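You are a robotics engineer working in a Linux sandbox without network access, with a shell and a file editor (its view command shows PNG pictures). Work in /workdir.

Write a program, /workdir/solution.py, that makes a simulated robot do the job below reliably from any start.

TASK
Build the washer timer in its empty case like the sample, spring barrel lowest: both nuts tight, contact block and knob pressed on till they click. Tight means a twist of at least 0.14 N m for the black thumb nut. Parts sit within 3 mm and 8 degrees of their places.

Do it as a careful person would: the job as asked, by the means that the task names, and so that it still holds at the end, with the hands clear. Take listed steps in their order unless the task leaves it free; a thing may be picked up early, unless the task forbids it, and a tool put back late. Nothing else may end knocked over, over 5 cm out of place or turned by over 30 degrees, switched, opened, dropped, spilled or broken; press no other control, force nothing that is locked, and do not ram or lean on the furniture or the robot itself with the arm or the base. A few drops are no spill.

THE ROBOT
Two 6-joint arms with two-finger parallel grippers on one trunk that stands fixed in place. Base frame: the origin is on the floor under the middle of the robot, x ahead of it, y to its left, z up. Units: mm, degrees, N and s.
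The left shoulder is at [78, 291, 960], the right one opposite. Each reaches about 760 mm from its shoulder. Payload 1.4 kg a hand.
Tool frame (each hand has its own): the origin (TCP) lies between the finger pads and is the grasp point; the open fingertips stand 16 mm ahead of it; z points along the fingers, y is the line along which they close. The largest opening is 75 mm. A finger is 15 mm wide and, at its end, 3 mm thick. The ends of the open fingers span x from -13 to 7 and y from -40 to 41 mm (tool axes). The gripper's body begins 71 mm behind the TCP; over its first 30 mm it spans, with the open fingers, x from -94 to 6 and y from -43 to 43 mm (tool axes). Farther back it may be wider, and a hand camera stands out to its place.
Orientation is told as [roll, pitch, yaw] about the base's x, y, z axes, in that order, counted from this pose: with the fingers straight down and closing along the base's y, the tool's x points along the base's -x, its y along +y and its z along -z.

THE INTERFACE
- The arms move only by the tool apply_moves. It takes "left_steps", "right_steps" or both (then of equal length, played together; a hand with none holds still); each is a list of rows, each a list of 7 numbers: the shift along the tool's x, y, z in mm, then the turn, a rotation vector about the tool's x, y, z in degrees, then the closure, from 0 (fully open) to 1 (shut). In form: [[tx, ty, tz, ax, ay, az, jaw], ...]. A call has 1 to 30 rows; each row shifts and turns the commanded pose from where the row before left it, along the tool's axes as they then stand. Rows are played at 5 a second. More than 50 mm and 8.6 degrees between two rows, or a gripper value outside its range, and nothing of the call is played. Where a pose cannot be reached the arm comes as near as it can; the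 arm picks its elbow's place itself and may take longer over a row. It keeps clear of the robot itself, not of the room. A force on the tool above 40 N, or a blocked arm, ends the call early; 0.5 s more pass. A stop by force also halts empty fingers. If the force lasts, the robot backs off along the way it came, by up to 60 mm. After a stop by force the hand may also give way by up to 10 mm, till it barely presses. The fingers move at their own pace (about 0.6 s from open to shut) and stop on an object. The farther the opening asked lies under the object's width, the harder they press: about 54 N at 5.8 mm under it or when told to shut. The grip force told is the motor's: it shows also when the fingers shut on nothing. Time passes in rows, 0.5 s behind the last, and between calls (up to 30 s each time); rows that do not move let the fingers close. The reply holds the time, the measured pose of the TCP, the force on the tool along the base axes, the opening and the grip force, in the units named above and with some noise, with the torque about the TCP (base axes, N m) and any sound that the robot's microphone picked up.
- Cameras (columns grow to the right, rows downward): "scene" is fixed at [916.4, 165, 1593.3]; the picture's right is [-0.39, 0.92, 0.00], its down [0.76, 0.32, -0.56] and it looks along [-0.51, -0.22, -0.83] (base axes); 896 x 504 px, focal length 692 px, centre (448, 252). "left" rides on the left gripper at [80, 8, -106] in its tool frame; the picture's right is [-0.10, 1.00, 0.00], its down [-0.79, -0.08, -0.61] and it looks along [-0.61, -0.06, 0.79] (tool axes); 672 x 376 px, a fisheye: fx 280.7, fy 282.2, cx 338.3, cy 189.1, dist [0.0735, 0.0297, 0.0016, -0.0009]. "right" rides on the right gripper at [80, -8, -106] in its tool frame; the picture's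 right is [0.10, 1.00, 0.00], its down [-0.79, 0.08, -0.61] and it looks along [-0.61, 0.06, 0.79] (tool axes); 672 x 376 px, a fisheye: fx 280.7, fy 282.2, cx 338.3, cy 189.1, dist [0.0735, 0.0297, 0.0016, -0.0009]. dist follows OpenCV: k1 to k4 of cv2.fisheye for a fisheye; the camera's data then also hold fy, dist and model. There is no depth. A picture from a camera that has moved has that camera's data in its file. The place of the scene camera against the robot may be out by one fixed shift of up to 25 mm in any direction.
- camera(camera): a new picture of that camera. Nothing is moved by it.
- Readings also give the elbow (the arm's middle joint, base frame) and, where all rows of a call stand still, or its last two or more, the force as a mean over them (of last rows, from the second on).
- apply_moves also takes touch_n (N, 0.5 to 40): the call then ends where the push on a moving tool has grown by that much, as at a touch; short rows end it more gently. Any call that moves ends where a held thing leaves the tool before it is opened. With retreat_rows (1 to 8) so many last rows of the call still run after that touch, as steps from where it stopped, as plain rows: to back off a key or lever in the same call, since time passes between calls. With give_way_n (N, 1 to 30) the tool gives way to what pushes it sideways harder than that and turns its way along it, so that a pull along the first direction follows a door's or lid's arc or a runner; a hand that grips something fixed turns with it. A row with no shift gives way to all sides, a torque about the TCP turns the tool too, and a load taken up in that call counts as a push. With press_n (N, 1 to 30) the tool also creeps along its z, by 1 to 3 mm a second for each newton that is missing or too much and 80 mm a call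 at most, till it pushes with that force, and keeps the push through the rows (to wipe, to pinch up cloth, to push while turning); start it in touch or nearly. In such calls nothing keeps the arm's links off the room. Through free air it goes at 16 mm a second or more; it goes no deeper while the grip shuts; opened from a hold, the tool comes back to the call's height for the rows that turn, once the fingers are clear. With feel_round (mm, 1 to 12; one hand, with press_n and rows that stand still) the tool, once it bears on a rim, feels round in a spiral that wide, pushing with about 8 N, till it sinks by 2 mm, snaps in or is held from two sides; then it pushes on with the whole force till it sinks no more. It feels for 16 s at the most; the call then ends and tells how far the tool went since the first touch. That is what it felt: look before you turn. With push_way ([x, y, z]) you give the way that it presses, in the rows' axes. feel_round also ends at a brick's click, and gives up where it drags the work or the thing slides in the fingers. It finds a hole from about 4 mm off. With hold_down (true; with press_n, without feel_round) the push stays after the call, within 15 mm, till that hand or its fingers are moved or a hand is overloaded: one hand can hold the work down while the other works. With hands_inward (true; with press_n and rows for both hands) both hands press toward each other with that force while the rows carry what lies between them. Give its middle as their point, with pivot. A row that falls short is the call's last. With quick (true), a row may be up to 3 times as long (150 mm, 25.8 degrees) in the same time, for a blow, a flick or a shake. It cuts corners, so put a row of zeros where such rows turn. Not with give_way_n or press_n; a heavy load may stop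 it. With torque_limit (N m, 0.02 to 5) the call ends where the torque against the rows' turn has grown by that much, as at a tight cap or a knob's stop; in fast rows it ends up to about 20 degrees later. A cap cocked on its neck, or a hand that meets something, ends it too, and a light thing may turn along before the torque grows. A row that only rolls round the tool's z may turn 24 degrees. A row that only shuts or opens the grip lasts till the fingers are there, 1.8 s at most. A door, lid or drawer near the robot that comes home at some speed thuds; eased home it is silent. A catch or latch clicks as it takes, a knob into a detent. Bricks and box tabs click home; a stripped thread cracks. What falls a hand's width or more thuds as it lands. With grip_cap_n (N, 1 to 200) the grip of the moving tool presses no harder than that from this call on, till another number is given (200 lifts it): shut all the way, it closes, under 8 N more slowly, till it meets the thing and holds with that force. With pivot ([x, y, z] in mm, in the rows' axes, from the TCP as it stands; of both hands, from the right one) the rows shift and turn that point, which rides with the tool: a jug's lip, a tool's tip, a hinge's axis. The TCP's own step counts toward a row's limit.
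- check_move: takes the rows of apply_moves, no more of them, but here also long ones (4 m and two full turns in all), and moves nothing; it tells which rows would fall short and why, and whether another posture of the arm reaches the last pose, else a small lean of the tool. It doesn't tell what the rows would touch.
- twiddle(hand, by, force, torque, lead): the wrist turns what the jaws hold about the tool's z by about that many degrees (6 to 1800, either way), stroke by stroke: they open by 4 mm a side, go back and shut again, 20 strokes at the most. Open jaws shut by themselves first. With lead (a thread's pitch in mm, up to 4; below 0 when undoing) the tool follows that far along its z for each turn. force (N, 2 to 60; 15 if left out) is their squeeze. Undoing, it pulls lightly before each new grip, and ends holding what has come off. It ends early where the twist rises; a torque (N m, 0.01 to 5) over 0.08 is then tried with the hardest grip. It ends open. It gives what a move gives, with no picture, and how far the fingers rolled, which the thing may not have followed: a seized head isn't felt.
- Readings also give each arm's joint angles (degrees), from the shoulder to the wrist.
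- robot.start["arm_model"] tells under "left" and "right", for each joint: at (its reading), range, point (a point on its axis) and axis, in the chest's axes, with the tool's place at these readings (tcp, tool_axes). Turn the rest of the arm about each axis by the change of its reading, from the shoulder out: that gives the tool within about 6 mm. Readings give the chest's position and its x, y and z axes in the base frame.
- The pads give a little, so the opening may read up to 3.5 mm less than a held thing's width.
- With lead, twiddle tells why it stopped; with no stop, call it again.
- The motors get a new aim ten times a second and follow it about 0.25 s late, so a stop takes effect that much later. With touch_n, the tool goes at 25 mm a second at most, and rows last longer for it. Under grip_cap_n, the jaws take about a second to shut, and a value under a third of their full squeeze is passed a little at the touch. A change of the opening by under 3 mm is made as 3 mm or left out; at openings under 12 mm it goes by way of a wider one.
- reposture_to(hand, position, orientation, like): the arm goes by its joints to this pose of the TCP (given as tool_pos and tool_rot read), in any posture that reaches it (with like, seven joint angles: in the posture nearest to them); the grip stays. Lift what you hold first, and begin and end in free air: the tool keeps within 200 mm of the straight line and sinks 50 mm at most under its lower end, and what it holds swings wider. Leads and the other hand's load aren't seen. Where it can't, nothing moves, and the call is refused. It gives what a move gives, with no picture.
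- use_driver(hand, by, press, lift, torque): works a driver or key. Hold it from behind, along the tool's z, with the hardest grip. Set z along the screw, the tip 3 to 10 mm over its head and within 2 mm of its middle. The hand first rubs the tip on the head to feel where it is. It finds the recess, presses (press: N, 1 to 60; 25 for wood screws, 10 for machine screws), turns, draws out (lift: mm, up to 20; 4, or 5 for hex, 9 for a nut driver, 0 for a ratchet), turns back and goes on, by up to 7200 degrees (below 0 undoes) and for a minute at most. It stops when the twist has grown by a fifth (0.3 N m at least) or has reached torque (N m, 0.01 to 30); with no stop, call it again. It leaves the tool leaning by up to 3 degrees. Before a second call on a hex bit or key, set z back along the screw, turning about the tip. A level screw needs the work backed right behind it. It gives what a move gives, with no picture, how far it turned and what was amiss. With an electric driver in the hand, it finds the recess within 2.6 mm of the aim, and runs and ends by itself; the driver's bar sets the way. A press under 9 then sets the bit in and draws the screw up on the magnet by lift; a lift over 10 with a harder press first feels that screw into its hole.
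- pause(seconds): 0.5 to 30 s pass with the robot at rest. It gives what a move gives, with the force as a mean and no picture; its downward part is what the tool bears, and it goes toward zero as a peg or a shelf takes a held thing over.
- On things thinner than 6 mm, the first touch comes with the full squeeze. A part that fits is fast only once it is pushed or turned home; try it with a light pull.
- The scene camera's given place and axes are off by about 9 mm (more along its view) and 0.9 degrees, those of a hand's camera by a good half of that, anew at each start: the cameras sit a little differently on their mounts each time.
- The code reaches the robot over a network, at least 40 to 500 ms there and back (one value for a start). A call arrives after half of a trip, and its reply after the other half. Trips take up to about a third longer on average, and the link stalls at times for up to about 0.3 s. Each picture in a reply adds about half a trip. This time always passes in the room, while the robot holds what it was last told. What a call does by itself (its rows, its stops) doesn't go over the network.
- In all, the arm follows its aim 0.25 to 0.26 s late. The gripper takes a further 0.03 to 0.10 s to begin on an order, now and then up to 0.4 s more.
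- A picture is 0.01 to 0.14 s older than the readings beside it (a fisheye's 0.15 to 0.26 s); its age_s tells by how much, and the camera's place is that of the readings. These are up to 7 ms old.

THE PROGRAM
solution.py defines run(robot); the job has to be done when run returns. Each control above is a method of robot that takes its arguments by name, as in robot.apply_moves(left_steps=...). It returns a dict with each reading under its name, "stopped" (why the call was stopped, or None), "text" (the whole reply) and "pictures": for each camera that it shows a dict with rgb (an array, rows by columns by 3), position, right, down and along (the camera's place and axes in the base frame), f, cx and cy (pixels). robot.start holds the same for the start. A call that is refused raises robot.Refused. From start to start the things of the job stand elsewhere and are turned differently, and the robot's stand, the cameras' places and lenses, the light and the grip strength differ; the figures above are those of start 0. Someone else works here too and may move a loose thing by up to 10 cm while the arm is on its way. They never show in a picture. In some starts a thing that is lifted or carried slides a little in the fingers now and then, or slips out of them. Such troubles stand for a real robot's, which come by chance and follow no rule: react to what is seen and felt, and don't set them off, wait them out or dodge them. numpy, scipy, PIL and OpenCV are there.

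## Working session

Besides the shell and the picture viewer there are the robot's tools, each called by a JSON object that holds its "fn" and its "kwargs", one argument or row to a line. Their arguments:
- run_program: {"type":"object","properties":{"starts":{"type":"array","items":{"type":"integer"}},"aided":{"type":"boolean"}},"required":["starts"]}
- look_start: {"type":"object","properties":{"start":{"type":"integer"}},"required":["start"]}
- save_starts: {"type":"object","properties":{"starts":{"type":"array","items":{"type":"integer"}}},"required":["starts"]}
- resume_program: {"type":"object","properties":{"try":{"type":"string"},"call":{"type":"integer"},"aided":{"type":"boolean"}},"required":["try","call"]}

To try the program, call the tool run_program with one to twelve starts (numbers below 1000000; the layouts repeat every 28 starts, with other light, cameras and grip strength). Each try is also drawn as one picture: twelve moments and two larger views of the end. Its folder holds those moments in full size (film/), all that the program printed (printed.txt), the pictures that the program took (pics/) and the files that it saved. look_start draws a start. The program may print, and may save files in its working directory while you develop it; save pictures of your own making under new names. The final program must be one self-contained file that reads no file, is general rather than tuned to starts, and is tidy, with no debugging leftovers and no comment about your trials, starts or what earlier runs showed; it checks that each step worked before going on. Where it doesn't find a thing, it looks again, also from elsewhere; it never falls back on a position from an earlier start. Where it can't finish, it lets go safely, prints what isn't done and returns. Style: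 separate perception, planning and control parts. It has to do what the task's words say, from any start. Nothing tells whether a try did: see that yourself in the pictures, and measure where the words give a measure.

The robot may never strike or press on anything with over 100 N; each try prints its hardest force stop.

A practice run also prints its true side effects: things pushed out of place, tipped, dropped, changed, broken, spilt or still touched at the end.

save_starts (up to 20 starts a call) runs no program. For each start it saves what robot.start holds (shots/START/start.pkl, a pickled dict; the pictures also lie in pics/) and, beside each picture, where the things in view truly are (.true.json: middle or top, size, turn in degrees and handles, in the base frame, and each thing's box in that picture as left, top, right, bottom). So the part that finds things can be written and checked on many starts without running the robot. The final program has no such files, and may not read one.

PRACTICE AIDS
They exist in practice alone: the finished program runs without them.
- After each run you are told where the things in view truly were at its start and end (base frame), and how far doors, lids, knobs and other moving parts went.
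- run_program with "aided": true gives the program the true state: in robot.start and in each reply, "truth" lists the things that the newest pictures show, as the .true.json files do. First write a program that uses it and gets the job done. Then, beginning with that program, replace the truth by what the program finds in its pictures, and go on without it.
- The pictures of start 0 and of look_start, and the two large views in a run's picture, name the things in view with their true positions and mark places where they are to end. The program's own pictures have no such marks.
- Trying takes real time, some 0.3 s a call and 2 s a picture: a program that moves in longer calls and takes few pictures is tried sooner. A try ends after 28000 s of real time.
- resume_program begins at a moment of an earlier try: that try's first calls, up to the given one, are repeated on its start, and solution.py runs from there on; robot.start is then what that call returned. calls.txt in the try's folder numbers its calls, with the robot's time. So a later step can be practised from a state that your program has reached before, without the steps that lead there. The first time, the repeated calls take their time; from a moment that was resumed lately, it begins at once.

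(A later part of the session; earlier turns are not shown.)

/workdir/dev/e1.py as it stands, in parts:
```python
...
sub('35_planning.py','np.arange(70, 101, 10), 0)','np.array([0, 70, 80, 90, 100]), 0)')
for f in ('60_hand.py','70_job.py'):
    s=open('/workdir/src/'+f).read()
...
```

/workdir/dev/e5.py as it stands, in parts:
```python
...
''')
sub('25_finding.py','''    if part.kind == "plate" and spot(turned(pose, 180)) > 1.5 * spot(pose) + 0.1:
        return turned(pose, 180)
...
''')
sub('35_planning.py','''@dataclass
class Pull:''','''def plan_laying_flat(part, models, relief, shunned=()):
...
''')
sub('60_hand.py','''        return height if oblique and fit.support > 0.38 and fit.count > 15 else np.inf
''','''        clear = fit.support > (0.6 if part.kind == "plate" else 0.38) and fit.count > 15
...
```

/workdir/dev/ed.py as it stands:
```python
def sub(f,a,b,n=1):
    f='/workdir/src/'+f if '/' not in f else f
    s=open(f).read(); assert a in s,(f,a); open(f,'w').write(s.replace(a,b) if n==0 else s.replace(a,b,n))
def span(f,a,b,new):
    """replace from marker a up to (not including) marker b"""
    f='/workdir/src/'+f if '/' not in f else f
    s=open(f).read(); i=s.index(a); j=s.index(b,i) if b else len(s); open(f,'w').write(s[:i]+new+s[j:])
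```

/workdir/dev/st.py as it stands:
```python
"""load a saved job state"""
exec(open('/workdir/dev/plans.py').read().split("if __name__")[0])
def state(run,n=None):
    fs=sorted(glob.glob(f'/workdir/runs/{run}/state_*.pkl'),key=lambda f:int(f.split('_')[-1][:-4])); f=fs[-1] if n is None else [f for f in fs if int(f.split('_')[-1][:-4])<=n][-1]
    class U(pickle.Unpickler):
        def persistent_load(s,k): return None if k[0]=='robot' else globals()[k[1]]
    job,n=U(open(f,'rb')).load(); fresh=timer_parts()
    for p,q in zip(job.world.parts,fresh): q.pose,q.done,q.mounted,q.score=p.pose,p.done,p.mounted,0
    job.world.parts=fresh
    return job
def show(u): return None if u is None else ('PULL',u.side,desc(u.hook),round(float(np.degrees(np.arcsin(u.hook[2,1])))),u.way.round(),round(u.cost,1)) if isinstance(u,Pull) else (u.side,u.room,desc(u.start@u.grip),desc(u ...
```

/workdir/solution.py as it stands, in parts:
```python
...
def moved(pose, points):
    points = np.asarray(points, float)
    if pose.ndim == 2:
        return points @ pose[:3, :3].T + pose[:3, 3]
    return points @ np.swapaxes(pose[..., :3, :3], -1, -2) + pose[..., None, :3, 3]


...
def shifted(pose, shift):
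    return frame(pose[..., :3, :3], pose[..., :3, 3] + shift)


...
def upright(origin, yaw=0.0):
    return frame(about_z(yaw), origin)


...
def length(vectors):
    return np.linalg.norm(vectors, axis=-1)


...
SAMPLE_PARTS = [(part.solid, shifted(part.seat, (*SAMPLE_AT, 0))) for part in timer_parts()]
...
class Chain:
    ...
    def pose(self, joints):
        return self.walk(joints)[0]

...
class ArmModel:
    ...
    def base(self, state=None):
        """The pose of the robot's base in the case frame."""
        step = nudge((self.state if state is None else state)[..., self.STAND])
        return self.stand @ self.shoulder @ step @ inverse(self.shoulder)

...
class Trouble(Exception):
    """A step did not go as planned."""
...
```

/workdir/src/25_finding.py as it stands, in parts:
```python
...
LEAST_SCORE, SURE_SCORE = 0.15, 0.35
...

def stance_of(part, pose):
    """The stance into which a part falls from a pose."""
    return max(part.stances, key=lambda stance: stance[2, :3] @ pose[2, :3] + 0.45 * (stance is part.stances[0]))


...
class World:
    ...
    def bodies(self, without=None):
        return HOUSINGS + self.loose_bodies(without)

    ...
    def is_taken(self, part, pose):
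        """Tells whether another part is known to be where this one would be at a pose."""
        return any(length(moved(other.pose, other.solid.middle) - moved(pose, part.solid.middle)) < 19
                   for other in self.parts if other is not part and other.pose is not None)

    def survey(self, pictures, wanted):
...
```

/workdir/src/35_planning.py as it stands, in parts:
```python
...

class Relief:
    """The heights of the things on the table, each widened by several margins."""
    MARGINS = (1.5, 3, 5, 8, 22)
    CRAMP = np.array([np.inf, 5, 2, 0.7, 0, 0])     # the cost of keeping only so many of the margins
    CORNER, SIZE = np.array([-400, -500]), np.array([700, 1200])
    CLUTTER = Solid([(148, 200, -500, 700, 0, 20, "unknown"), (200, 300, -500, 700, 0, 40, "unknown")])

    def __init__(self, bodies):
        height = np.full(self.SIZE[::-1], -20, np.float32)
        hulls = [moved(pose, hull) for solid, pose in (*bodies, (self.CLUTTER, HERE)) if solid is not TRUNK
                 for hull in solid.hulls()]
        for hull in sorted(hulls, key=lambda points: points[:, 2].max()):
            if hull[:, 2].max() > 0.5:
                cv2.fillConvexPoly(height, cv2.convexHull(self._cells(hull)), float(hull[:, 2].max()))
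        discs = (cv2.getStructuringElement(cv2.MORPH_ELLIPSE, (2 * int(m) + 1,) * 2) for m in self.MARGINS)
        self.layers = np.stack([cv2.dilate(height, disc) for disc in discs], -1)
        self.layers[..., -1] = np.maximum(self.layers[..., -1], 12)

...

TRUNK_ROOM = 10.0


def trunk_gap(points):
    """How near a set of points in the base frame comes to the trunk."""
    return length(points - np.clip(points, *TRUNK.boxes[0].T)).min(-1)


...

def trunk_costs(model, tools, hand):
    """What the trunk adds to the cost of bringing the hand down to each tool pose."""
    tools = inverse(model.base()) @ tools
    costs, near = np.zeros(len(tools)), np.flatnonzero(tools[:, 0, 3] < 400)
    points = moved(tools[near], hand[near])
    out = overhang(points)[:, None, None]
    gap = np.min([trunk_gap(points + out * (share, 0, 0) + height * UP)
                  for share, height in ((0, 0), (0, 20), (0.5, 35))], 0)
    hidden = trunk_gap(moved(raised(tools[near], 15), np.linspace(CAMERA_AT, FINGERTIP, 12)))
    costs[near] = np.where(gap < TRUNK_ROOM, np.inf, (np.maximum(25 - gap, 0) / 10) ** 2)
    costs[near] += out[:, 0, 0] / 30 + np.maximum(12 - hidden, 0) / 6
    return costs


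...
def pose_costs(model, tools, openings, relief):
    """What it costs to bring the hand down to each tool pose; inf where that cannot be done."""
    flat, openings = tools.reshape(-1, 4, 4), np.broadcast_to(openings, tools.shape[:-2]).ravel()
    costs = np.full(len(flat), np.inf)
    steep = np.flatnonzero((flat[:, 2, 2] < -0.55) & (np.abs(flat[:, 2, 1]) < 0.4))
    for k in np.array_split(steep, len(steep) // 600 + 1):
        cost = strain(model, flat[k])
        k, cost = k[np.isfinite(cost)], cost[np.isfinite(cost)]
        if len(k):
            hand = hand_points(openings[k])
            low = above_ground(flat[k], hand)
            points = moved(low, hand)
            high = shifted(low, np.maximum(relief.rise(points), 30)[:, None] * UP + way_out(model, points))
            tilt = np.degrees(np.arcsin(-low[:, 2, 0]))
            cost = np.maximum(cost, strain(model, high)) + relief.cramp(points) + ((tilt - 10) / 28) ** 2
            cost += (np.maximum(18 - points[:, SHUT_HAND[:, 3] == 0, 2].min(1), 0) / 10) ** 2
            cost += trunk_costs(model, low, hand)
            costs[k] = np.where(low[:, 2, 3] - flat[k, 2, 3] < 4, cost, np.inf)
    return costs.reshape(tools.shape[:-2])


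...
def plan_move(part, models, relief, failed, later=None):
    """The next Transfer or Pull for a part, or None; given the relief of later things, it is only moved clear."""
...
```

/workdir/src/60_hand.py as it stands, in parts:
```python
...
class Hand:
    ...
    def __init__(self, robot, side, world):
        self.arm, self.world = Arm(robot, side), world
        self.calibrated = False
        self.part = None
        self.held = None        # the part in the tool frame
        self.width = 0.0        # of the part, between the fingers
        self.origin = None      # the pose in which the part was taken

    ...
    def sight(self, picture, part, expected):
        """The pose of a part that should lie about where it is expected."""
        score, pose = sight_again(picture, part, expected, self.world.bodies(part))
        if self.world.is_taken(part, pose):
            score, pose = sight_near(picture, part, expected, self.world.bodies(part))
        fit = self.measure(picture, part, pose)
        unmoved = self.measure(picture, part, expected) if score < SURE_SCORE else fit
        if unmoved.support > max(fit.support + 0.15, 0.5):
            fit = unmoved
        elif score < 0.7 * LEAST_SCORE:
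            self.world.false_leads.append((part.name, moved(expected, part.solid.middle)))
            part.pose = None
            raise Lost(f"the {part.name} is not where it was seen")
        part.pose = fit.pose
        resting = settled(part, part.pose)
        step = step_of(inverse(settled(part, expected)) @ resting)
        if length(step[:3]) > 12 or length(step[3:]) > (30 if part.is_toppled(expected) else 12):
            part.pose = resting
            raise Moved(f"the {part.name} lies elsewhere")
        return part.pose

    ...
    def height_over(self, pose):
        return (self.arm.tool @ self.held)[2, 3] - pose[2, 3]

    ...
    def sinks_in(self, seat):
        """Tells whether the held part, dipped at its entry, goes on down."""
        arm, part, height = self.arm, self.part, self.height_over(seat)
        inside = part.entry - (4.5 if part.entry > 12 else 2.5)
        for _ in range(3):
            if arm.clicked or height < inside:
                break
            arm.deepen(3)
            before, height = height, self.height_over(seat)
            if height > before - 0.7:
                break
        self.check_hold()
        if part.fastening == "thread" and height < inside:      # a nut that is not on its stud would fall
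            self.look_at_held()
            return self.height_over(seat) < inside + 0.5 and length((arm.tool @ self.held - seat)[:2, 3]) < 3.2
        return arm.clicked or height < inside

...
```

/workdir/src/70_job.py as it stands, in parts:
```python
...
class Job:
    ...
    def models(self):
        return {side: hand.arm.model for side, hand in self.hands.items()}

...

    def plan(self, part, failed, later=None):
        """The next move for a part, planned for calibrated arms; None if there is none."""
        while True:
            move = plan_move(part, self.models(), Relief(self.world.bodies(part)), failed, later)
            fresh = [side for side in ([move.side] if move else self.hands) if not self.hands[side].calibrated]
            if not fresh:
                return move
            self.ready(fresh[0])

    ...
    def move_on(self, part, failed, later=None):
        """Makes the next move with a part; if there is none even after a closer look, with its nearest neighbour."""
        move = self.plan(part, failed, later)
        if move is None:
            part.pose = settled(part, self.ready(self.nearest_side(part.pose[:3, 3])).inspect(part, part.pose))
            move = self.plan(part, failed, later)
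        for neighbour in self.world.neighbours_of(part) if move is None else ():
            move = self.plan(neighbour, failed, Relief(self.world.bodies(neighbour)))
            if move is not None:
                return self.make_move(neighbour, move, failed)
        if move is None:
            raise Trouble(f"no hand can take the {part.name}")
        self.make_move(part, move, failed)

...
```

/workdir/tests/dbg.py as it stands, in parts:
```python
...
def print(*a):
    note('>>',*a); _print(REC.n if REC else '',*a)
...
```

```bash
cd /workdir/dev; python3 - <<'E'
from ed import *
# the sample's own parts are never taken for loose ones
sub('25_finding.py','''def stance_of(part, pose):''','''def is_occupied(part, pose, bodies):
    """Tells whether one of the bodies is where a part would be at a pose."""
    return any(length(moved(place, solid.middle) - moved(pose, part.solid.middle)) < 19 for solid, place in bodies)


def stance_of(part, pose):''')
sub('25_finding.py','''        """Tells whether another part is known to be where this one would be at a pose."""
        return any(length(moved(other.pose, other.solid.middle) - moved(pose, part.solid.middle)) < 19
                   for other in self.parts if other is not part and other.pose is not None)
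''','''        """Tells whether another part, or one of the sample's, is known to be where this one would be at a pose."""
        others = [(p.solid, p.pose) for p in self.parts if p is not part and p.pose is not None]
        return is_occupied(part, pose, others + SAMPLE_PARTS)
''')
sub('60_hand.py','''        elif score < 0.7 * LEAST_SCORE:''','''        elif score < 0.7 * LEAST_SCORE or is_occupied(part, pose, SAMPLE_PARTS):''')
# a nut that is off centre has to be deeper to count as on its stud
sub('60_hand.py','''            return self.height_over(seat) < inside + 0.5 and length((arm.tool @ self.held - seat)[:2, 3]) < 3.2
''','''            depth, off_centre = part.entry - self.height_over(seat), length((arm.tool @ self.held - seat)[:2, 3])
            return depth > max(2, 1.4 + off_centre) and off_centre < 2.8
''')
# last resort: less room to the trunk
sub('35_planning.py','''class Relief:
    """The heights of the things on the table, each widened by several margins."""
''','''TRUNK_ROOM, LEAST_TRUNK_ROOM = 10.0, 2.0


class Relief:
    """The heights of the things on the table, each widened by several margins, and the room to leave to the trunk."""
''')
sub('35_planning.py','''TRUNK_ROOM = 10.0


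def trunk_gap''','''def trunk_gap''')
sub('35_planning.py','''    def __init__(self, bodies):
        height = np.full''','''    def __init__(self, bodies, trunk_room=TRUNK_ROOM):
        self.trunk_room = trunk_room
        height = np.full''')
sub('35_planning.py','def trunk_costs(model, tools, hand):','def trunk_costs(model, tools, hand, room):')
sub('35_planning.py','np.where(gap < TRUNK_ROOM, np.inf,','np.where(gap < room, np.inf,')
sub('35_planning.py','cost += trunk_costs(model, low, hand)','cost += trunk_costs(model, low, hand, relief.trunk_room)')
sub('70_job.py','''    def plan(self, part, failed, later=None):''','''    def plan(self, part, failed, later=None, trunk_room=TRUNK_ROOM):''')
sub('70_job.py','''plan_move(part, self.models(), Relief(self.world.bodies(part)), failed, later)''','''plan_move(part, self.models(), Relief(self.world.bodies(part), trunk_room), failed, later)''')
sub('70_job.py','''        if move is None:
            raise Trouble(f"no hand can take the {part.name}")
''','''        move = move or self.plan(part, failed, later, LEAST_TRUNK_ROOM)
        if move is None:
            raise Trouble(f"no hand can take the {part.name}")
''')
E
cat > b305d.py <<'E'
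exec(open('/workdir/dev/st.py').read())
for run,n in (('040_start221',186),('027_start81',160)):
    job=state(run,n); p=job.world.parts[6]; p0=p.pose; models=job.models(); m=models['left']
    print(run,p0[:3,3],[q.pose is not None for q in job.world.parts])
    for dx in (-3,):
        p.pose=shifted(p0,m.base()[:3,0]*dx)
        for room in (10,2):
            t=time.time(); print(dx,room,show(plan_move(p,models,Relief(job.world.bodies(p),room),[])),f'{time.time()-t:.0f}s',flush=True)
print(job.world.is_taken(job.world.parts[9],upright((8,-137.6,56.7))),job.world.is_taken(job.world.parts[9],upright((-48,-105,0))))
E
timeout 200 python3 b305d.py; cd ..; ./build.sh final; awk 'length>120{print FILENAME": "FNR": "length}' solution.py
```

```text
040_start221 [-63.9  410.45   3.  ] [True, True, True, True, True, True, True, True, True, True, True]
-3 10 None 2s
-3 2 ('left', 12.0, '-35/-30', '43/-80', array([-9.,  0.]), array([-60., 160.]), np.float64(17.4)) 14s
027_start81 [-63.9  411.45   3.  ] [True, True, True, True, True, True, True, True, True, True, True]
-3 10 None 2s
-3 2 ('left', 12.0, '-35/-30', '43/-80', array([-9.,  0.]), array([-60., 160.]), np.float64(18.6)) 15s
True False
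2702 solution.py
```

```bash
cd /workdir; mkdir -p bak/src_o; cp src/* bak/src_o/; cp solution.py bak/final_o.py
```

```text
(no output)
```

{"fn": "run_program", "kwargs": {
  "starts": [333,334,310,311,312,313,314,315,316,317,318,319],
  "aided": false
}}

```text
start 333: the program ran to its end; ended at 1162 s after 570 calls; force stops 0; side effects: none; picture: runs/045_start333/film.png
truly, at the start (base frame, mm): spring barrel middle [482.0, 143.0, 746.0], turned -165.0 degrees; white gear middle [358.0, 101.0, 745.0], turned -152.0 degrees; yellow gear middle [631.0, 15.0, 745.0], turned -16.0 degrees; blue gear middle [278.0, 328.0, 742.0], turned -93.0 degrees; brass gear middle [407.0, 172.0, 743.0], turned 38.0 degrees; switch cam middle [455.0, -37.0, 742.0], turned 114.0 degrees; timer top plate middle [581.0, -176.0, 750.0], turned -45.0 degrees; contact block middle [197.0, 287.0, 741.0], turned 110.0 degrees; black thumb nut middle [359.0, 281.0, 744.0], turned 33.0 degrees; black thumb nut middle [419.0, 34.0, 744.0], turned 57.0 degrees; timer knob middle [304.0, 77.0, 747.0], turned 145.0 degrees; fan cord middle [537.0, 344.0, 742.0]; block battery middle [628.0, 162.0, 744.0], turned 125.0 degrees; fan plug middle [479.0, 543.0, 769.0], turned -55.0 degrees; socket block middle [479.0, 543.0, 747.0], turned -55.0 degrees; block battery middle [671.0, 119.0, 744.0], turned 145.0 degrees
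truly, at the end (base frame, mm): spring barrel middle [502.0, 53.0, 761.0], turned -155.0 degrees; white gear middle [549.0, 17.0, 762.0], turned -159.0 degrees; yellow gear middle [527.0, 21.0, 767.0], turned -45.0 degrees; blue gear middle [531.0, 45.0, 772.0], turned -53.0 degrees; brass gear middle [502.0, 52.0, 775.0], turned 41.0 degrees; switch cam middle [502.0, 53.0, 784.0], turned 139.0 degrees; timer top plate middle [517.0, 38.0, 793.0], turned -45.0 degrees; contact block middle [477.0, 28.0, 768.0], turned 134.0 degrees; black thumb nut middle [560.0, -5.0, 801.0], turned -24.0 degrees; black thumb nut middle [475.0, 79.0, 801.0], turned -161.0 degrees; timer knob middle [502.0, 53.0, 806.0], turned 175.0 degrees; soldering gun cord middle [212.0, 606.0, 758.0]
truly, parts that move: power strip switch turns from -12 (shut) to 12 (open) degrees: 12 at the start, 12 to 12 on the way, 12 at the end; fan dial turns from 90 (shut) to 180 (open) degrees: 90 at the start, 90 to 90 on the way, 90 at the end
the timer is built

start 334: the program ran to its end; ended at 877 s after 480 calls; force stops 0; side effects: none; picture: runs/045_start334/film.png
truly, at the start (base frame, mm): spring barrel middle [239.0, -242.0, 746.0], turned 13.0 degrees; white gear middle [364.0, -271.0, 745.0], turned -139.0 degrees; yellow gear middle [305.0, -249.0, 745.0], turned -156.0 degrees; blue gear middle [263.0, -109.0, 745.0], turned 94.0 degrees; brass gear middle [291.0, -14.0, 740.0], turned -32.0 degrees; switch cam middle [200.0, -311.0, 742.0], turned -107.0 degrees; timer top plate middle [238.0, -585.0, 750.0], turned -89.0 degrees; contact block middle [256.0, -319.0, 744.0], turned 91.0 degrees; black thumb nut middle [198.0, -81.0, 741.0],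 turned -99.0 degrees; black thumb nut middle [294.0, -495.0, 744.0], turned 137.0 degrees; timer knob middle [408.0, -193.0, 747.0], turned 9.0 degrees; block battery middle [509.0, -380.0, 744.0], turned 80.0 degrees; block battery middle [509.0, -440.0, 744.0], turned 100.0 degrees; soldering gun plug middle [468.0, 226.0, 773.0], turned -99.0 degrees; power strip switch middle [500.0, 220.0, 765.0], turned to 12.0 degrees (shut -12.0, open 12.0); cartridge fuse middle [598.0, -380.0, 741.0], turned -90.0 degrees
truly, at the end (base frame, mm): spring barrel middle [341.0, -368.0, 761.0], turned -36.0 degrees; white gear middle [350.0, -427.0, 762.0], turned 109.0 degrees; yellow gear middle [337.0, -408.0, 767.0], turned 117.0 degrees; blue gear middle [357.0, -393.0, 772.0], turned 3.0 degrees; brass gear middle [342.0, -368.0, 775.0], turned 104.0 degrees; switch cam middle [378.0, -367.0, 766.0], turned -75.0 degrees; timer top plate middle [238.0, -585.0, 750.0], turned -89.0 degrees; contact block middle [256.0, -319.0, 744.0], turned 91.0 degrees; black thumb nut middle [198.0, -81.0, 741.0], turned -99.0 degrees; black thumb nut middle [294.0, -495.0, 744.0], turned 137.0 degrees; timer knob middle [408.0, -193.0, 747.0], turned 9.0 degrees; block battery middle [509.0, -440.0, 744.0], turned 100.0 degrees; block battery middle [509.0, -380.0, 744.0], turned 80.0 degrees
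truly, parts that move: power strip switch turns from -12 (shut) to 12 (open) degrees: 12 at the start, 12 to 12 on the way, 12 at the end
the right arm did not get where it was sent
the switch cam does not go on
the switch cam is not where it was seen
no hand can take the switch cam
no hand can take the switch cam
no hand can take the switch cam
no hand can take the switch cam
no hand can take the switch cam
no hand can take the switch cam
no hand can take the switch cam
no hand can take the switch cam
not done: switch cam, contact block, top plate, thumb nut, thumb nut, knob

start 310: the program ran to its end; ended at 1706 s after 805 calls; force stops 0; side effects: none; picture: runs/045_start310/film.png
truly, at the start (base frame, mm): spring barrel middle [461.0, 232.0, 746.0], turned 158.0 degrees; white gear middle [322.0, 353.0, 742.0], turned 125.0 degrees; yellow gear middle [255.0, 240.0, 745.0], turned 0.0 degrees; blue gear middle [423.0, 182.0, 745.0], turned 134.0 degrees; brass gear middle [346.0, 234.0, 743.0], turned -31.0 degrees; switch cam middle [550.0, 29.0, 742.0], turned 27.0 degrees; timer top plate middle [616.0, -70.0, 750.0], turned -45.0 degrees; contact block middle [518.0, 75.0, 744.0], turned -142.0 degrees; black thumb nut middle [448.0, 89.0, 744.0], turned 132.0 degrees; black thumb nut middle [481.0, 18.0, 744.0], turned -2.0 degrees; timer knob middle [294.0, 306.0, 746.0], turned -167.0 degrees; fan cord middle [572.0, 450.0, 742.0]
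truly, at the end (base frame, mm): spring barrel middle [537.0, 158.0, 761.0], turned 149.0 degrees; white gear middle [585.0, 123.0, 762.0], turned 19.0 degrees; yellow gear middle [562.0, 127.0, 767.0], turned -89.0 degrees; blue gear middle [566.0, 151.0, 772.0], turned 103.0 degrees; brass gear middle [537.0, 159.0, 775.0], turned -32.0 degrees; switch cam middle [538.0, 159.0, 784.0], turned -12.0 degrees; timer top plate middle [554.0, 143.0, 793.0], turned -45.0 degrees; contact block middle [513.0, 134.0, 768.0], turned 135.0 degrees; black thumb nut middle [511.0, 185.0, 801.0], turned 72.0 degrees; black thumb nut middle [595.0, 100.0, 801.0], turned -50.0 degrees; timer knob middle [537.0, 158.0, 806.0], turned 131.0 degrees; soldering gun plug middle [207.0, 667.0, 773.0], turned -54.0 degrees; power strip switch middle [233.0, 686.0, 765.0], turned to 12.0 degrees (shut -12.0, open 12.0); soldering gun cord middle [247.0, 712.0, 758.0]; power strip middle [272.0, 714.0, 748.0], turned -54.0 degrees; steel cap middle [437.0, 682.0, 743.0], turned -45.0 degrees
truly, parts that move: power strip switch turns from -12 (shut) to 12 (open) degrees: 12 at the start, 12 to 12 on the way, 12 at the end
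the contact block does not go on
the contact block does not go on
the timer is built

start 311: the program ran to its end; ended at 1210 s after 588 calls; force stops 0; side effects: none; picture: runs/045_start311/film.png
truly, at the start (base frame, mm): spring barrel middle [515.0, 249.0, 746.0], turned 20.0 degrees; white gear middle [366.0, 320.0, 745.0], turned -45.0 degrees; yellow gear middle [262.0, 354.0, 742.0], turned -100.0 degrees; blue gear middle [429.0, 268.0, 745.0], turned -129.0 degrees; brass gear middle [328.0, 247.0, 743.0], turned -171.0 degrees; switch cam middle [422.0, 110.0, 742.0], turned 149.0 degrees; timer top plate middle [615.0, -72.0, 750.0], turned -44.0 degrees; contact block middle [310.0, 422.0, 741.0], turned -77.0 degrees; black thumb nut middle [449.0, 323.0, 744.0], turned 19.0 degrees; black thumb nut middle [535.0, 60.0, 744.0], turned 100.0 degrees; timer knob middle [402.0, 199.0, 747.0], turned -179.0 degrees; fan cord middle [572.0, 450.0, 742.0]; soldering gun plug middle [207.0, 667.0, 773.0], turned -54.0 degrees; power strip switch middle [233.0, 686.0, 765.0], turned to 12.0 degrees (shut -12.0, open 12.0); block battery middle [663.0, 268.0, 744.0], turned 125.0 degrees; fan plug middle [514.0, 648.0, 769.0], turned -55.0 degrees
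truly, at the end (base frame, mm): spring barrel middle [537.0, 158.0, 761.0], turned 19.0 degrees; white gear middle [585.0, 122.0, 762.0], turned -56.0 degrees; yellow gear middle [562.0, 127.0, 767.0], turned -48.0 degrees; blue gear middle [566.0, 151.0, 772.0], turned -168.0 degrees; brass gear middle [537.0, 159.0, 775.0], turned 179.0 degrees; switch cam middle [538.0, 158.0, 784.0], turned 160.0 degrees; timer top plate middle [553.0, 144.0, 793.0], turned -45.0 degrees; contact block middle [513.0, 134.0, 768.0], turned 135.0 degrees; black thumb nut middle [511.0, 185.0, 801.0], turned -66.0 degrees; black thumb nut middle [595.0, 100.0, 801.0], turned -32.0 degrees; timer knob middle [537.0, 158.0, 806.0], turned 169.0 degrees; soldering gun plug middle [207.0, 667.0, 773.0], turned -54.0 degrees; soldering gun cord middle [247.0, 712.0, 758.0]; power strip middle [272.0, 714.0, 748.0], turned -54.0 degrees; steel cap middle [437.0, 682.0, 743.0], turned -45.0 degrees; thermostat middle [478.0, 710.0, 790.0], turned -10.0 degrees
truly, parts that move: power strip switch turns from -12 (shut) to 12 (open) degrees: 12 at the start, 12 to 12 on the way, 12 at the end
the timer is built

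start 312: the program ran to its end; ended at 1300 s after 676 calls; force stops 0; side effects: none; picture: runs/045_start312/film.png
truly, at the start (base frame, mm): spring barrel middle [388.0, 239.0, 746.0], turned -118.0 degrees; white gear middle [370.0, 305.0, 744.0], turned -122.0 degrees; yellow gear middle [524.0, 6.0, 745.0], turned 68.0 degrees; blue gear middle [375.0, 379.0, 742.0], turned -136.0 degrees; brass gear middle [501.0, 222.0, 743.0], turned 178.0 degrees; switch cam middle [297.0, 285.0, 739.0], turned -111.0 degrees; timer top plate middle [651.0, -105.0, 750.0], turned -45.0 degrees; contact block middle [423.0, 175.0, 744.0], turned 105.0 degrees; black thumb nut middle [414.0, 83.0, 744.0], turned 37.0 degrees; black thumb nut middle [649.0, 29.0, 744.0], turned 30.0 degrees; timer knob middle [483.0, 98.0, 747.0], turned 166.0 degrees; fan cord middle [607.0, 415.0, 742.0]; block battery middle [699.0, 233.0, 744.0], turned 125.0 degrees
truly, at the end (base frame, mm): spring barrel middle [573.0, 124.0, 761.0], turned -128.0 degrees; white gear middle [620.0, 87.0, 762.0], turned -159.0 degrees; yellow gear middle [597.0, 91.0, 767.0], turned 78.0 degrees; blue gear middle [601.0, 117.0, 772.0], turned 174.0 degrees; brass gear middle [573.0, 124.0, 775.0], turned 167.0 degrees; switch cam middle [573.0, 124.0, 784.0], turned 171.0 degrees; timer top plate middle [588.0, 108.0, 793.0], turned -44.0 degrees; contact block middle [548.0, 99.0, 768.0], turned 136.0 degrees; black thumb nut middle [631.0, 65.0, 801.0], turned -6.0 degrees; black thumb nut middle [546.0, 150.0, 801.0], turned -15.0 degrees; timer knob middle [573.0, 123.0, 806.0], turned 169.0 degrees; soldering gun plug middle [242.0, 632.0, 773.0], turned -54.0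 degrees; soldering gun cord middle [282.0, 677.0, 758.0]; power strip middle [307.0, 679.0, 748.0], turned -54.0 degrees; socket block middle [549.0, 613.0, 747.0], turned -55.0 degrees
truly, parts that move: power strip switch turns from -12 (shut) to 12 (open) degrees: 12 at the start, 12 to 12 on the way, 12 at the end
the timer is built

start 313: the program ran to its end; ended at 1539 s after 754 calls; force stops 0; side effects: none; picture: runs/045_start313/film.png
truly, at the start (base frame, mm): spring barrel middle [299.0, 292.0, 743.0], turned -45.0 degrees; white gear middle [391.0, 328.0, 742.0], turned -179.0 degrees; yellow gear middle [482.0, 90.0, 745.0], turned 3.0 degrees; blue gear middle [541.0, 6.0, 745.0], turned 16.0 degrees; brass gear middle [486.0, 204.0, 743.0], turned 129.0 degrees; switch cam middle [664.0, -26.0, 742.0], turned -104.0 degrees; timer top plate middle [687.0, -141.0, 750.0], turned -45.0 degrees; contact block middle [387.0, 94.0, 744.0], turned -91.0 degrees; black thumb nut middle [429.0, 168.0, 744.0], turned -80.0 degrees; black thumb nut middle [364.0, 159.0, 744.0], turned -27.0 degrees; timer knob middle [338.0, 256.0, 744.0], turned 140.0 degrees; fan cord middle [643.0, 379.0, 742.0]; soldering gun plug middle [278.0, 596.0, 773.0], turned -54.0 degrees; power strip switch middle [304.0, 615.0, 765.0], turned to 12.0 degrees (shut -12.0, open 12.0); block battery middle [734.0, 197.0, 744.0], turned 125.0 degrees
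truly, at the end (base frame, mm): spring barrel middle [609.0, 88.0, 761.0], turned -163.0 degrees; white gear middle [655.0, 52.0, 762.0], turned 106.0 degrees; yellow gear middle [633.0, 56.0, 767.0], turned -2.0 degrees; blue gear middle [637.0, 81.0, 772.0], turned 27.0 degrees; brass gear middle [609.0, 88.0, 775.0], turned 119.0 degrees; switch cam middle [608.0, 88.0, 784.0], turned 162.0 degrees; timer top plate middle [721.0, 51.0, 793.0], turned -158.0 degrees; contact block middle [583.0, 63.0, 768.0], turned 135.0 degrees; black thumb nut middle [666.0, 30.0, 801.0], turned -144.0 degrees; black thumb nut middle [581.0, 115.0, 801.0], turned -16.0 degrees; timer knob middle [608.0, 88.0, 806.0], turned 143.0 degrees; soldering gun plug middle [278.0, 596.0, 773.0], turned -54.0 degrees; power strip switch middle [304.0, 615.0, 765.0], turned to 12.0 degrees (shut -12.0, open 12.0); soldering gun cord middle [318.0, 642.0, 758.0]; power strip middle [342.0, 643.0, 748.0], turned -54.0 degrees; red multimeter probe middle [286.0, 803.0, 739.0], turned 115.0 degrees
truly, parts that move: power strip switch turns from -12 (shut) to 12 (open) degrees: 12 at the start, 12 to 12 on the way, 12 at the end
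the switch cam lies elsewhere
the timer is built

start 314: the program ran to its end; ended at 1636 s after 773 calls; force stops 0; side effects: none; picture: runs/045_start314/film.png
truly, at the start (base frame, mm): spring barrel middle [530.0, 150.0, 746.0], turned -41.0 degrees; white gear middle [357.0, 283.0, 742.0], turned 148.0 degrees; yellow gear middle [442.0, 94.0, 745.0], turned -115.0 degrees; blue gear middle [353.0, 88.0, 745.0], turned 24.0 degrees; brass gear middle [476.0, 213.0, 743.0], turned -46.0 degrees; switch cam middle [477.0, 53.0, 742.0], turned 53.0 degrees; timer top plate middle [651.0, -176.0, 750.0], turned -45.0 degrees; contact block middle [533.0, -23.0, 744.0], turned 102.0 degrees; black thumb nut middle [466.0, -20.0, 744.0], turned 173.0 degrees; black thumb nut middle [619.0, 103.0, 744.0], turned 70.0 degrees; timer knob middle [344.0, 198.0, 747.0], turned -34.0 degrees; soldering gun plug middle [242.0, 561.0, 773.0], turned -54.0 degrees; power strip switch middle [268.0, 580.0, 765.0], turned to 12.0 degrees (shut -12.0, open 12.0); soldering gun cord middle [282.0, 606.0, 758.0]; power strip middle [307.0, 608.0, 748.0], turned -54.0 degrees; steel cap middle [472.0, 576.0, 743.0], turned -45.0 degrees
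truly, at the end (base frame, mm): spring barrel middle [573.0, 52.0, 761.0], turned -48.0 degrees; white gear middle [620.0, 16.0, 762.0], turned 65.0 degrees; yellow gear middle [597.0, 20.0, 767.0], turned -155.0 degrees; blue gear middle [601.0, 45.0, 772.0], turned 36.0 degrees; brass gear middle [573.0, 53.0, 775.0], turned -50.0 degrees; switch cam middle [573.0, 52.0, 784.0], turned 44.0 degrees; timer top plate middle [588.0, 38.0, 793.0], turned -45.0 degrees; contact block middle [548.0, 28.0, 768.0], turned 135.0 degrees; black thumb nut middle [631.0, -5.0, 801.0], turned 111.0 degrees; black thumb nut middle [546.0, 79.0, 801.0], turned -175.0 degrees; timer knob middle [573.0, 53.0, 806.0], turned -2.0 degrees; soldering gun cord middle [282.0, 606.0, 758.0]
truly, parts that move: power strip switch turns from -12 (shut) to 12 (open) degrees: 12 at the start, 12 to 12 on the way, 12 at the end; fan dial turns from 90 (shut) to 180 (open) degrees: 90 at the start, 90 to 90 on the way, 90 at the end
the contact block lies elsewhere
the contact block lies elsewhere
the timer is built

start 315: the program ran to its end; ended at 1276 s after 592 calls; force stops 0; side effects: none; picture: runs/045_start315/film.png
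truly, at the start (base frame, mm): spring barrel middle [435.0, 161.0, 746.0], turned 128.0 degrees; white gear middle [236.0, 182.0, 744.0], turned -64.0 degrees; yellow gear middle [344.0, 130.0, 745.0], turned -73.0 degrees; blue gear middle [203.0, 285.0, 742.0], turned -76.0 degrees; brass gear middle [382.0, 203.0, 743.0], turned -112.0 degrees; switch cam middle [312.0, 301.0, 739.0], turned -51.0 degrees; timer top plate middle [581.0, -176.0, 750.0], turned -45.0 degrees; contact block middle [443.0, 6.0, 744.0], turned 63.0 degrees; black thumb nut middle [521.0, -89.0, 744.0], turned -157.0 degrees; black thumb nut middle [306.0, 66.0, 744.0], turned -148.0 degrees; timer knob middle [373.0, 56.0, 747.0], turned 145.0 degrees; fan cord middle [537.0, 344.0, 742.0]; block battery middle [628.0, 162.0, 744.0], turned 125.0 degrees; fan plug middle [479.0, 543.0, 769.0], turned -55.0 degrees; socket block middle [479.0, 543.0, 747.0], turned -55.0 degrees; soldering gun plug middle [171.0, 561.0, 773.0], turned -54.0 degrees
truly, at the end (base frame, mm): spring barrel middle [502.0, 52.0, 761.0], turned 129.0 degrees; white gear middle [549.0, 17.0, 762.0], turned -123.0 degrees; yellow gear middle [526.0, 21.0, 767.0], turned -65.0 degrees; blue gear middle [531.0, 46.0, 772.0], turned -6.0 degrees; brass gear middle [502.0, 52.0, 775.0], turned -121.0 degrees; switch cam middle [502.0, 53.0, 784.0], turned -121.0 degrees; timer top plate middle [518.0, 37.0, 793.0], turned -44.0 degrees; contact block middle [477.0, 28.0, 768.0], turned 135.0 degrees; black thumb nut middle [560.0, -5.0, 801.0], turned 155.0 degrees; black thumb nut middle [475.0, 79.0, 801.0], turned -177.0 degrees; timer knob middle [502.0, 53.0, 806.0], turned 141.0 degrees; soldering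 gun plug middle [171.0, 561.0, 773.0], turned -54.0 degrees; power strip switch middle [197.0, 580.0, 765.0], turned to 12.0 degrees (shut -12.0, open 12.0); soldering gun cord middle [212.0, 606.0, 758.0]; power strip middle [236.0, 608.0, 748.0], turned -54.0 degrees; red analogue probe middle [351.0, 682.0, 784.0], turned -116.0 degrees
truly, parts that move: power strip switch turns from -12 (shut) to 12 (open) degrees: 12 at the start, 12 to 12 on the way, 12 at the end
the timer is built

start 316: the program ran to its end; ended at 1089 s after 543 calls; force stops 0; side effects: none; picture: runs/045_start316/film.png
truly, at the start (base frame, mm): spring barrel middle [285.0, 53.0, 743.0], turned -148.0 degrees; white gear middle [300.0, -183.0, 745.0], turned 106.0 degrees; yellow gear middle [465.0, -319.0, 745.0], turned -88.0 degrees; blue gear middle [354.0, -41.0, 745.0], turned 92.0 degrees; brass gear middle [386.0, -170.0, 743.0], turned 123.0 degrees; switch cam middle [375.0, 52.0, 739.0], turned 178.0 degrees; timer top plate middle [286.0, -485.0, 750.0], turned -90.0 degrees; contact block middle [273.0, -369.0, 744.0], turned 131.0 degrees; black thumb nut middle [238.0, -455.0, 744.0], turned -111.0 degrees; black thumb nut middle [398.0, -388.0, 744.0], turned -170.0 degrees; timer knob middle [318.0, -307.0, 747.0], turned -158.0 degrees; block battery middle [558.0, -340.0, 744.0], turned 100.0 degrees; block battery middle [558.0, -280.0, 744.0], turned 80.0 degrees; dusting brush middle [589.0, -468.0, 741.0], turned -10.0 degrees; cartridge fuse middle [648.0, -341.0, 741.0], turned -70.0 degrees; cartridge fuse middle [648.0, -280.0, 741.0], turned -90.0 degrees
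truly, at the end (base frame, mm): spring barrel middle [392.0, -269.0, 761.0], turned 168.0 degrees; white gear middle [400.0, -327.0, 762.0], turned 167.0 degrees; yellow gear middle [387.0, -308.0, 767.0], turned -130.0 degrees; blue gear middle [407.0, -293.0, 772.0], turned -36.0 degrees; brass gear middle [392.0, -268.0, 775.0], turned 64.0 degrees; switch cam middle [392.0, -268.0, 784.0], turned 147.0 degrees; timer top plate middle [391.0, -289.0, 793.0], turned -90.0 degrees; contact block middle [357.0, -268.0, 768.0], turned 90.0 degrees; black thumb nut middle [392.0, -230.0, 801.0], turned 153.0 degrees; black thumb nut middle [392.0, -350.0, 801.0], turned 32.0 degrees; timer knob middle [392.0, -268.0, 806.0], turned -137.0 degrees
truly, parts that move: power strip switch turns from -12 (shut) to 12 (open) degrees: 12 at the start, 12 to 12 on the way, 12 at the end
the timer is built

start 317: the program ran to its end; ended at 1420 s after 654 calls; force stops 0; side effects: none; picture: runs/045_start317/film.png
truly, at the start (base frame, mm): spring barrel middle [270.0, 276.0, 743.0], turned -57.0 degrees; white gear middle [334.0, 355.0, 742.0], turned 19.0 degrees; yellow gear middle [632.0, 96.0, 745.0], turned -54.0 degrees; blue gear middle [407.0, 53.0, 745.0], turned -157.0 degrees; brass gear middle [473.0, 158.0, 743.0], turned -37.0 degrees; switch cam middle [355.0, 276.0, 742.0], turned -67.0 degrees; timer top plate middle [613.0, -141.0, 750.0], turned -41.0 degrees; contact block middle [297.0, 115.0, 744.0], turned -24.0 degrees; black thumb nut middle [373.0, 227.0, 744.0], turned 156.0 degrees; black thumb nut middle [450.0, 219.0, 744.0], turned -69.0 degrees; timer knob middle [368.0, 139.0, 747.0], turned -174.0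 degrees; fan cord middle [572.0, 379.0, 742.0]
truly, at the end (base frame, mm): spring barrel middle [538.0, 88.0, 761.0], turned -2.0 degrees; white gear middle [585.0, 52.0, 762.0], turned 21.0 degrees; yellow gear middle [562.0, 56.0, 767.0], turned -84.0 degrees; blue gear middle [566.0, 81.0, 772.0], turned -164.0 degrees; brass gear middle [537.0, 88.0, 775.0], turned -57.0 degrees; switch cam middle [538.0, 88.0, 784.0], turned -73.0 degrees; timer top plate middle [553.0, 73.0, 793.0], turned -45.0 degrees; contact block middle [513.0, 63.0, 768.0], turned 136.0 degrees; black thumb nut middle [510.0, 115.0, 801.0], turned 104.0 degrees; black thumb nut middle [595.0, 30.0, 801.0], turned 127.0 degrees; timer knob middle [537.0, 88.0, 806.0], turned 155.0 degrees; soldering gun plug middle [207.0, 597.0, 773.0], turned -54.0 degrees; power strip switch middle [233.0, 615.0, 765.0], turned to 12.0 degrees (shut -12.0, open 12.0); soldering gun cord middle [247.0, 642.0, 758.0]; power strip middle [271.0, 644.0, 748.0], turned -54.0 degrees; steel wire middle [422.0, 705.0, 782.0], turned -45.0 degrees
truly, parts that move: power strip switch turns from -12 (shut) to 12 (open) degrees: 12 at the start, 12 to 12 on the way, 12 at the end
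the timer is built

start 318: the program ran to its end; ended at 1085 s after 572 calls; force stops 0; side effects: none; picture: runs/045_start318/film.png
truly, at the start (base frame, mm): spring barrel middle [541.0, -182.0, 746.0], turned 84.0 degrees; white gear middle [271.0, 125.0, 742.0], turned -124.0 degrees; yellow gear middle [409.0, 137.0, 745.0], turned -98.0 degrees; blue gear middle [343.0, 86.0, 745.0], turned 11.0 degrees; brass gear middle [401.0, 15.0, 743.0], turned 47.0 degrees; switch cam middle [441.0, -37.0, 742.0], turned 93.0 degrees; timer top plate middle [616.0, -282.0, 750.0], turned -45.0 degrees; contact block middle [514.0, 72.0, 744.0], turned -36.0 degrees; black thumb nut middle [303.0, 21.0, 744.0], turned 116.0 degrees; black thumb nut middle [355.0, -23.0, 744.0], turned 34.0 degrees; timer knob middle [582.0, 5.0, 747.0], turned 121.0 degrees; soldering gun plug middle [207.0, 455.0, 773.0], turned -54.0 degrees; fan cord middle [572.0, 238.0, 742.0]; power strip switch middle [233.0, 474.0, 765.0], turned to 12.0 degrees (shut -12.0, open 12.0)
truly, at the end (base frame, mm): spring barrel middle [537.0, -53.0, 761.0], turned 124.0 degrees; white gear middle [585.0, -89.0, 762.0], turned 110.0 degrees; yellow gear middle [562.0, -85.0, 767.0], turned -168.0 degrees; blue gear middle [566.0, -60.0, 772.0], turned 32.0 degrees; brass gear middle [538.0, -53.0, 775.0], turned 36.0 degrees; switch cam middle [537.0, -53.0, 784.0], turned 142.0 degrees; timer top plate middle [554.0, -69.0, 793.0], turned -45.0 degrees; contact block middle [513.0, -78.0, 768.0], turned 135.0 degrees; black thumb nut middle [511.0, -27.0, 801.0], turned -130.0 degrees; black thumb nut middle [595.0, -111.0, 801.0], turned -136.0 degrees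; timer knob middle [537.0, -54.0, 806.0], turned 158.0 degrees; soldering gun plug middle [207.0, 455.0, 773.0], turned -54.0 degrees; power strip switch middle [233.0, 474.0, 765.0], turned to 12.0 degrees (shut -12.0, open 12.0); soldering gun cord middle [247.0, 500.0, 758.0]; power strip middle [271.0, 502.0, 748.0], turned -54.0 degrees; black analogue probe middle [335.0, 659.0, 784.0], turned 167.0 degrees
truly, parts that move: power strip switch turns from -12 (shut) to 12 (open) degrees: 12 at the start, 12 to 12 on the way, 12 at the end
the timer is built

start 319: the program ran to its end; ended at 1375 s after 592 calls; force stops 0; side effects: none; picture: runs/045_start319/film.png
truly, at the start (base frame, mm): spring barrel middle [224.0, 64.0, 746.0], turned 83.0 degrees; white gear middle [397.0, 91.0, 745.0], turned 21.0 degrees; yellow gear middle [352.0, 35.0, 745.0], turned -157.0 degrees; blue gear middle [301.0, 95.0, 745.0], turned 83.0 degrees; brass gear middle [356.0, 186.0, 743.0], turned -59.0 degrees; switch cam middle [202.0, 255.0, 739.0], turned 146.0 degrees; timer top plate middle [545.0, -211.0, 750.0], turned -45.0 degrees; contact block middle [243.0, 186.0, 743.0], turned -23.0 degrees; black thumb nut middle [357.0, -46.0, 744.0], turned 86.0 degrees; black thumb nut middle [259.0, 135.0, 744.0], turned -67.0 degrees; timer knob middle [267.0, 261.0, 744.0], turned 61.0 degrees; fan cord middle [501.0, 308.0, 742.0]; block battery middle [593.0, 126.0, 744.0], turned 125.0 degrees; block battery middle [636.0, 84.0, 744.0], turned 145.0 degrees; fan plug middle [443.0, 507.0, 769.0], turned -55.0 degrees; cartridge fuse middle [656.0, 190.0, 741.0], turned -45.0 degrees
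truly, at the end (base frame, mm): spring barrel middle [467.0, 17.0, 761.0], turned -29.0 degrees; white gear middle [514.0, -19.0, 762.0], turned 1.0 degrees; yellow gear middle [491.0, -14.0, 767.0], turned 163.0 degrees; blue gear middle [495.0, 10.0, 772.0], turned 82.0 degrees; brass gear middle [467.0, 17.0, 775.0], turned -78.0 degrees; switch cam middle [467.0, 17.0, 784.0], turned -5.0 degrees; timer top plate middle [482.0, 3.0, 793.0], turned -45.0 degrees; contact block middle [442.0, -8.0, 768.0], turned 135.0 degrees; black thumb nut middle [525.0, -41.0, 801.0], turned 21.0 degrees; black thumb nut middle [440.0, 44.0, 801.0], turned -66.0 degrees; timer knob middle [467.0, 17.0, 806.0], turned -57.0 degrees; soldering gun plug middle [136.0, 526.0, 773.0], turned -54.0 degrees; power strip switch middle [162.0, 544.0, 765.0], turned to 12.0 degrees (shut -12.0, open 12.0); soldering gun cord middle [177.0, 571.0, 758.0]; power strip middle [201.0, 573.0, 748.0], turned -54.0 degrees; red analogue probe middle [316.0, 647.0, 784.0], turned -116.0 degrees
truly, parts that move: power strip switch turns from -12 (shut) to 12 (open) degrees: 12 at the start, 12 to 12 on the way, 12 at the end
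the timer is built
```

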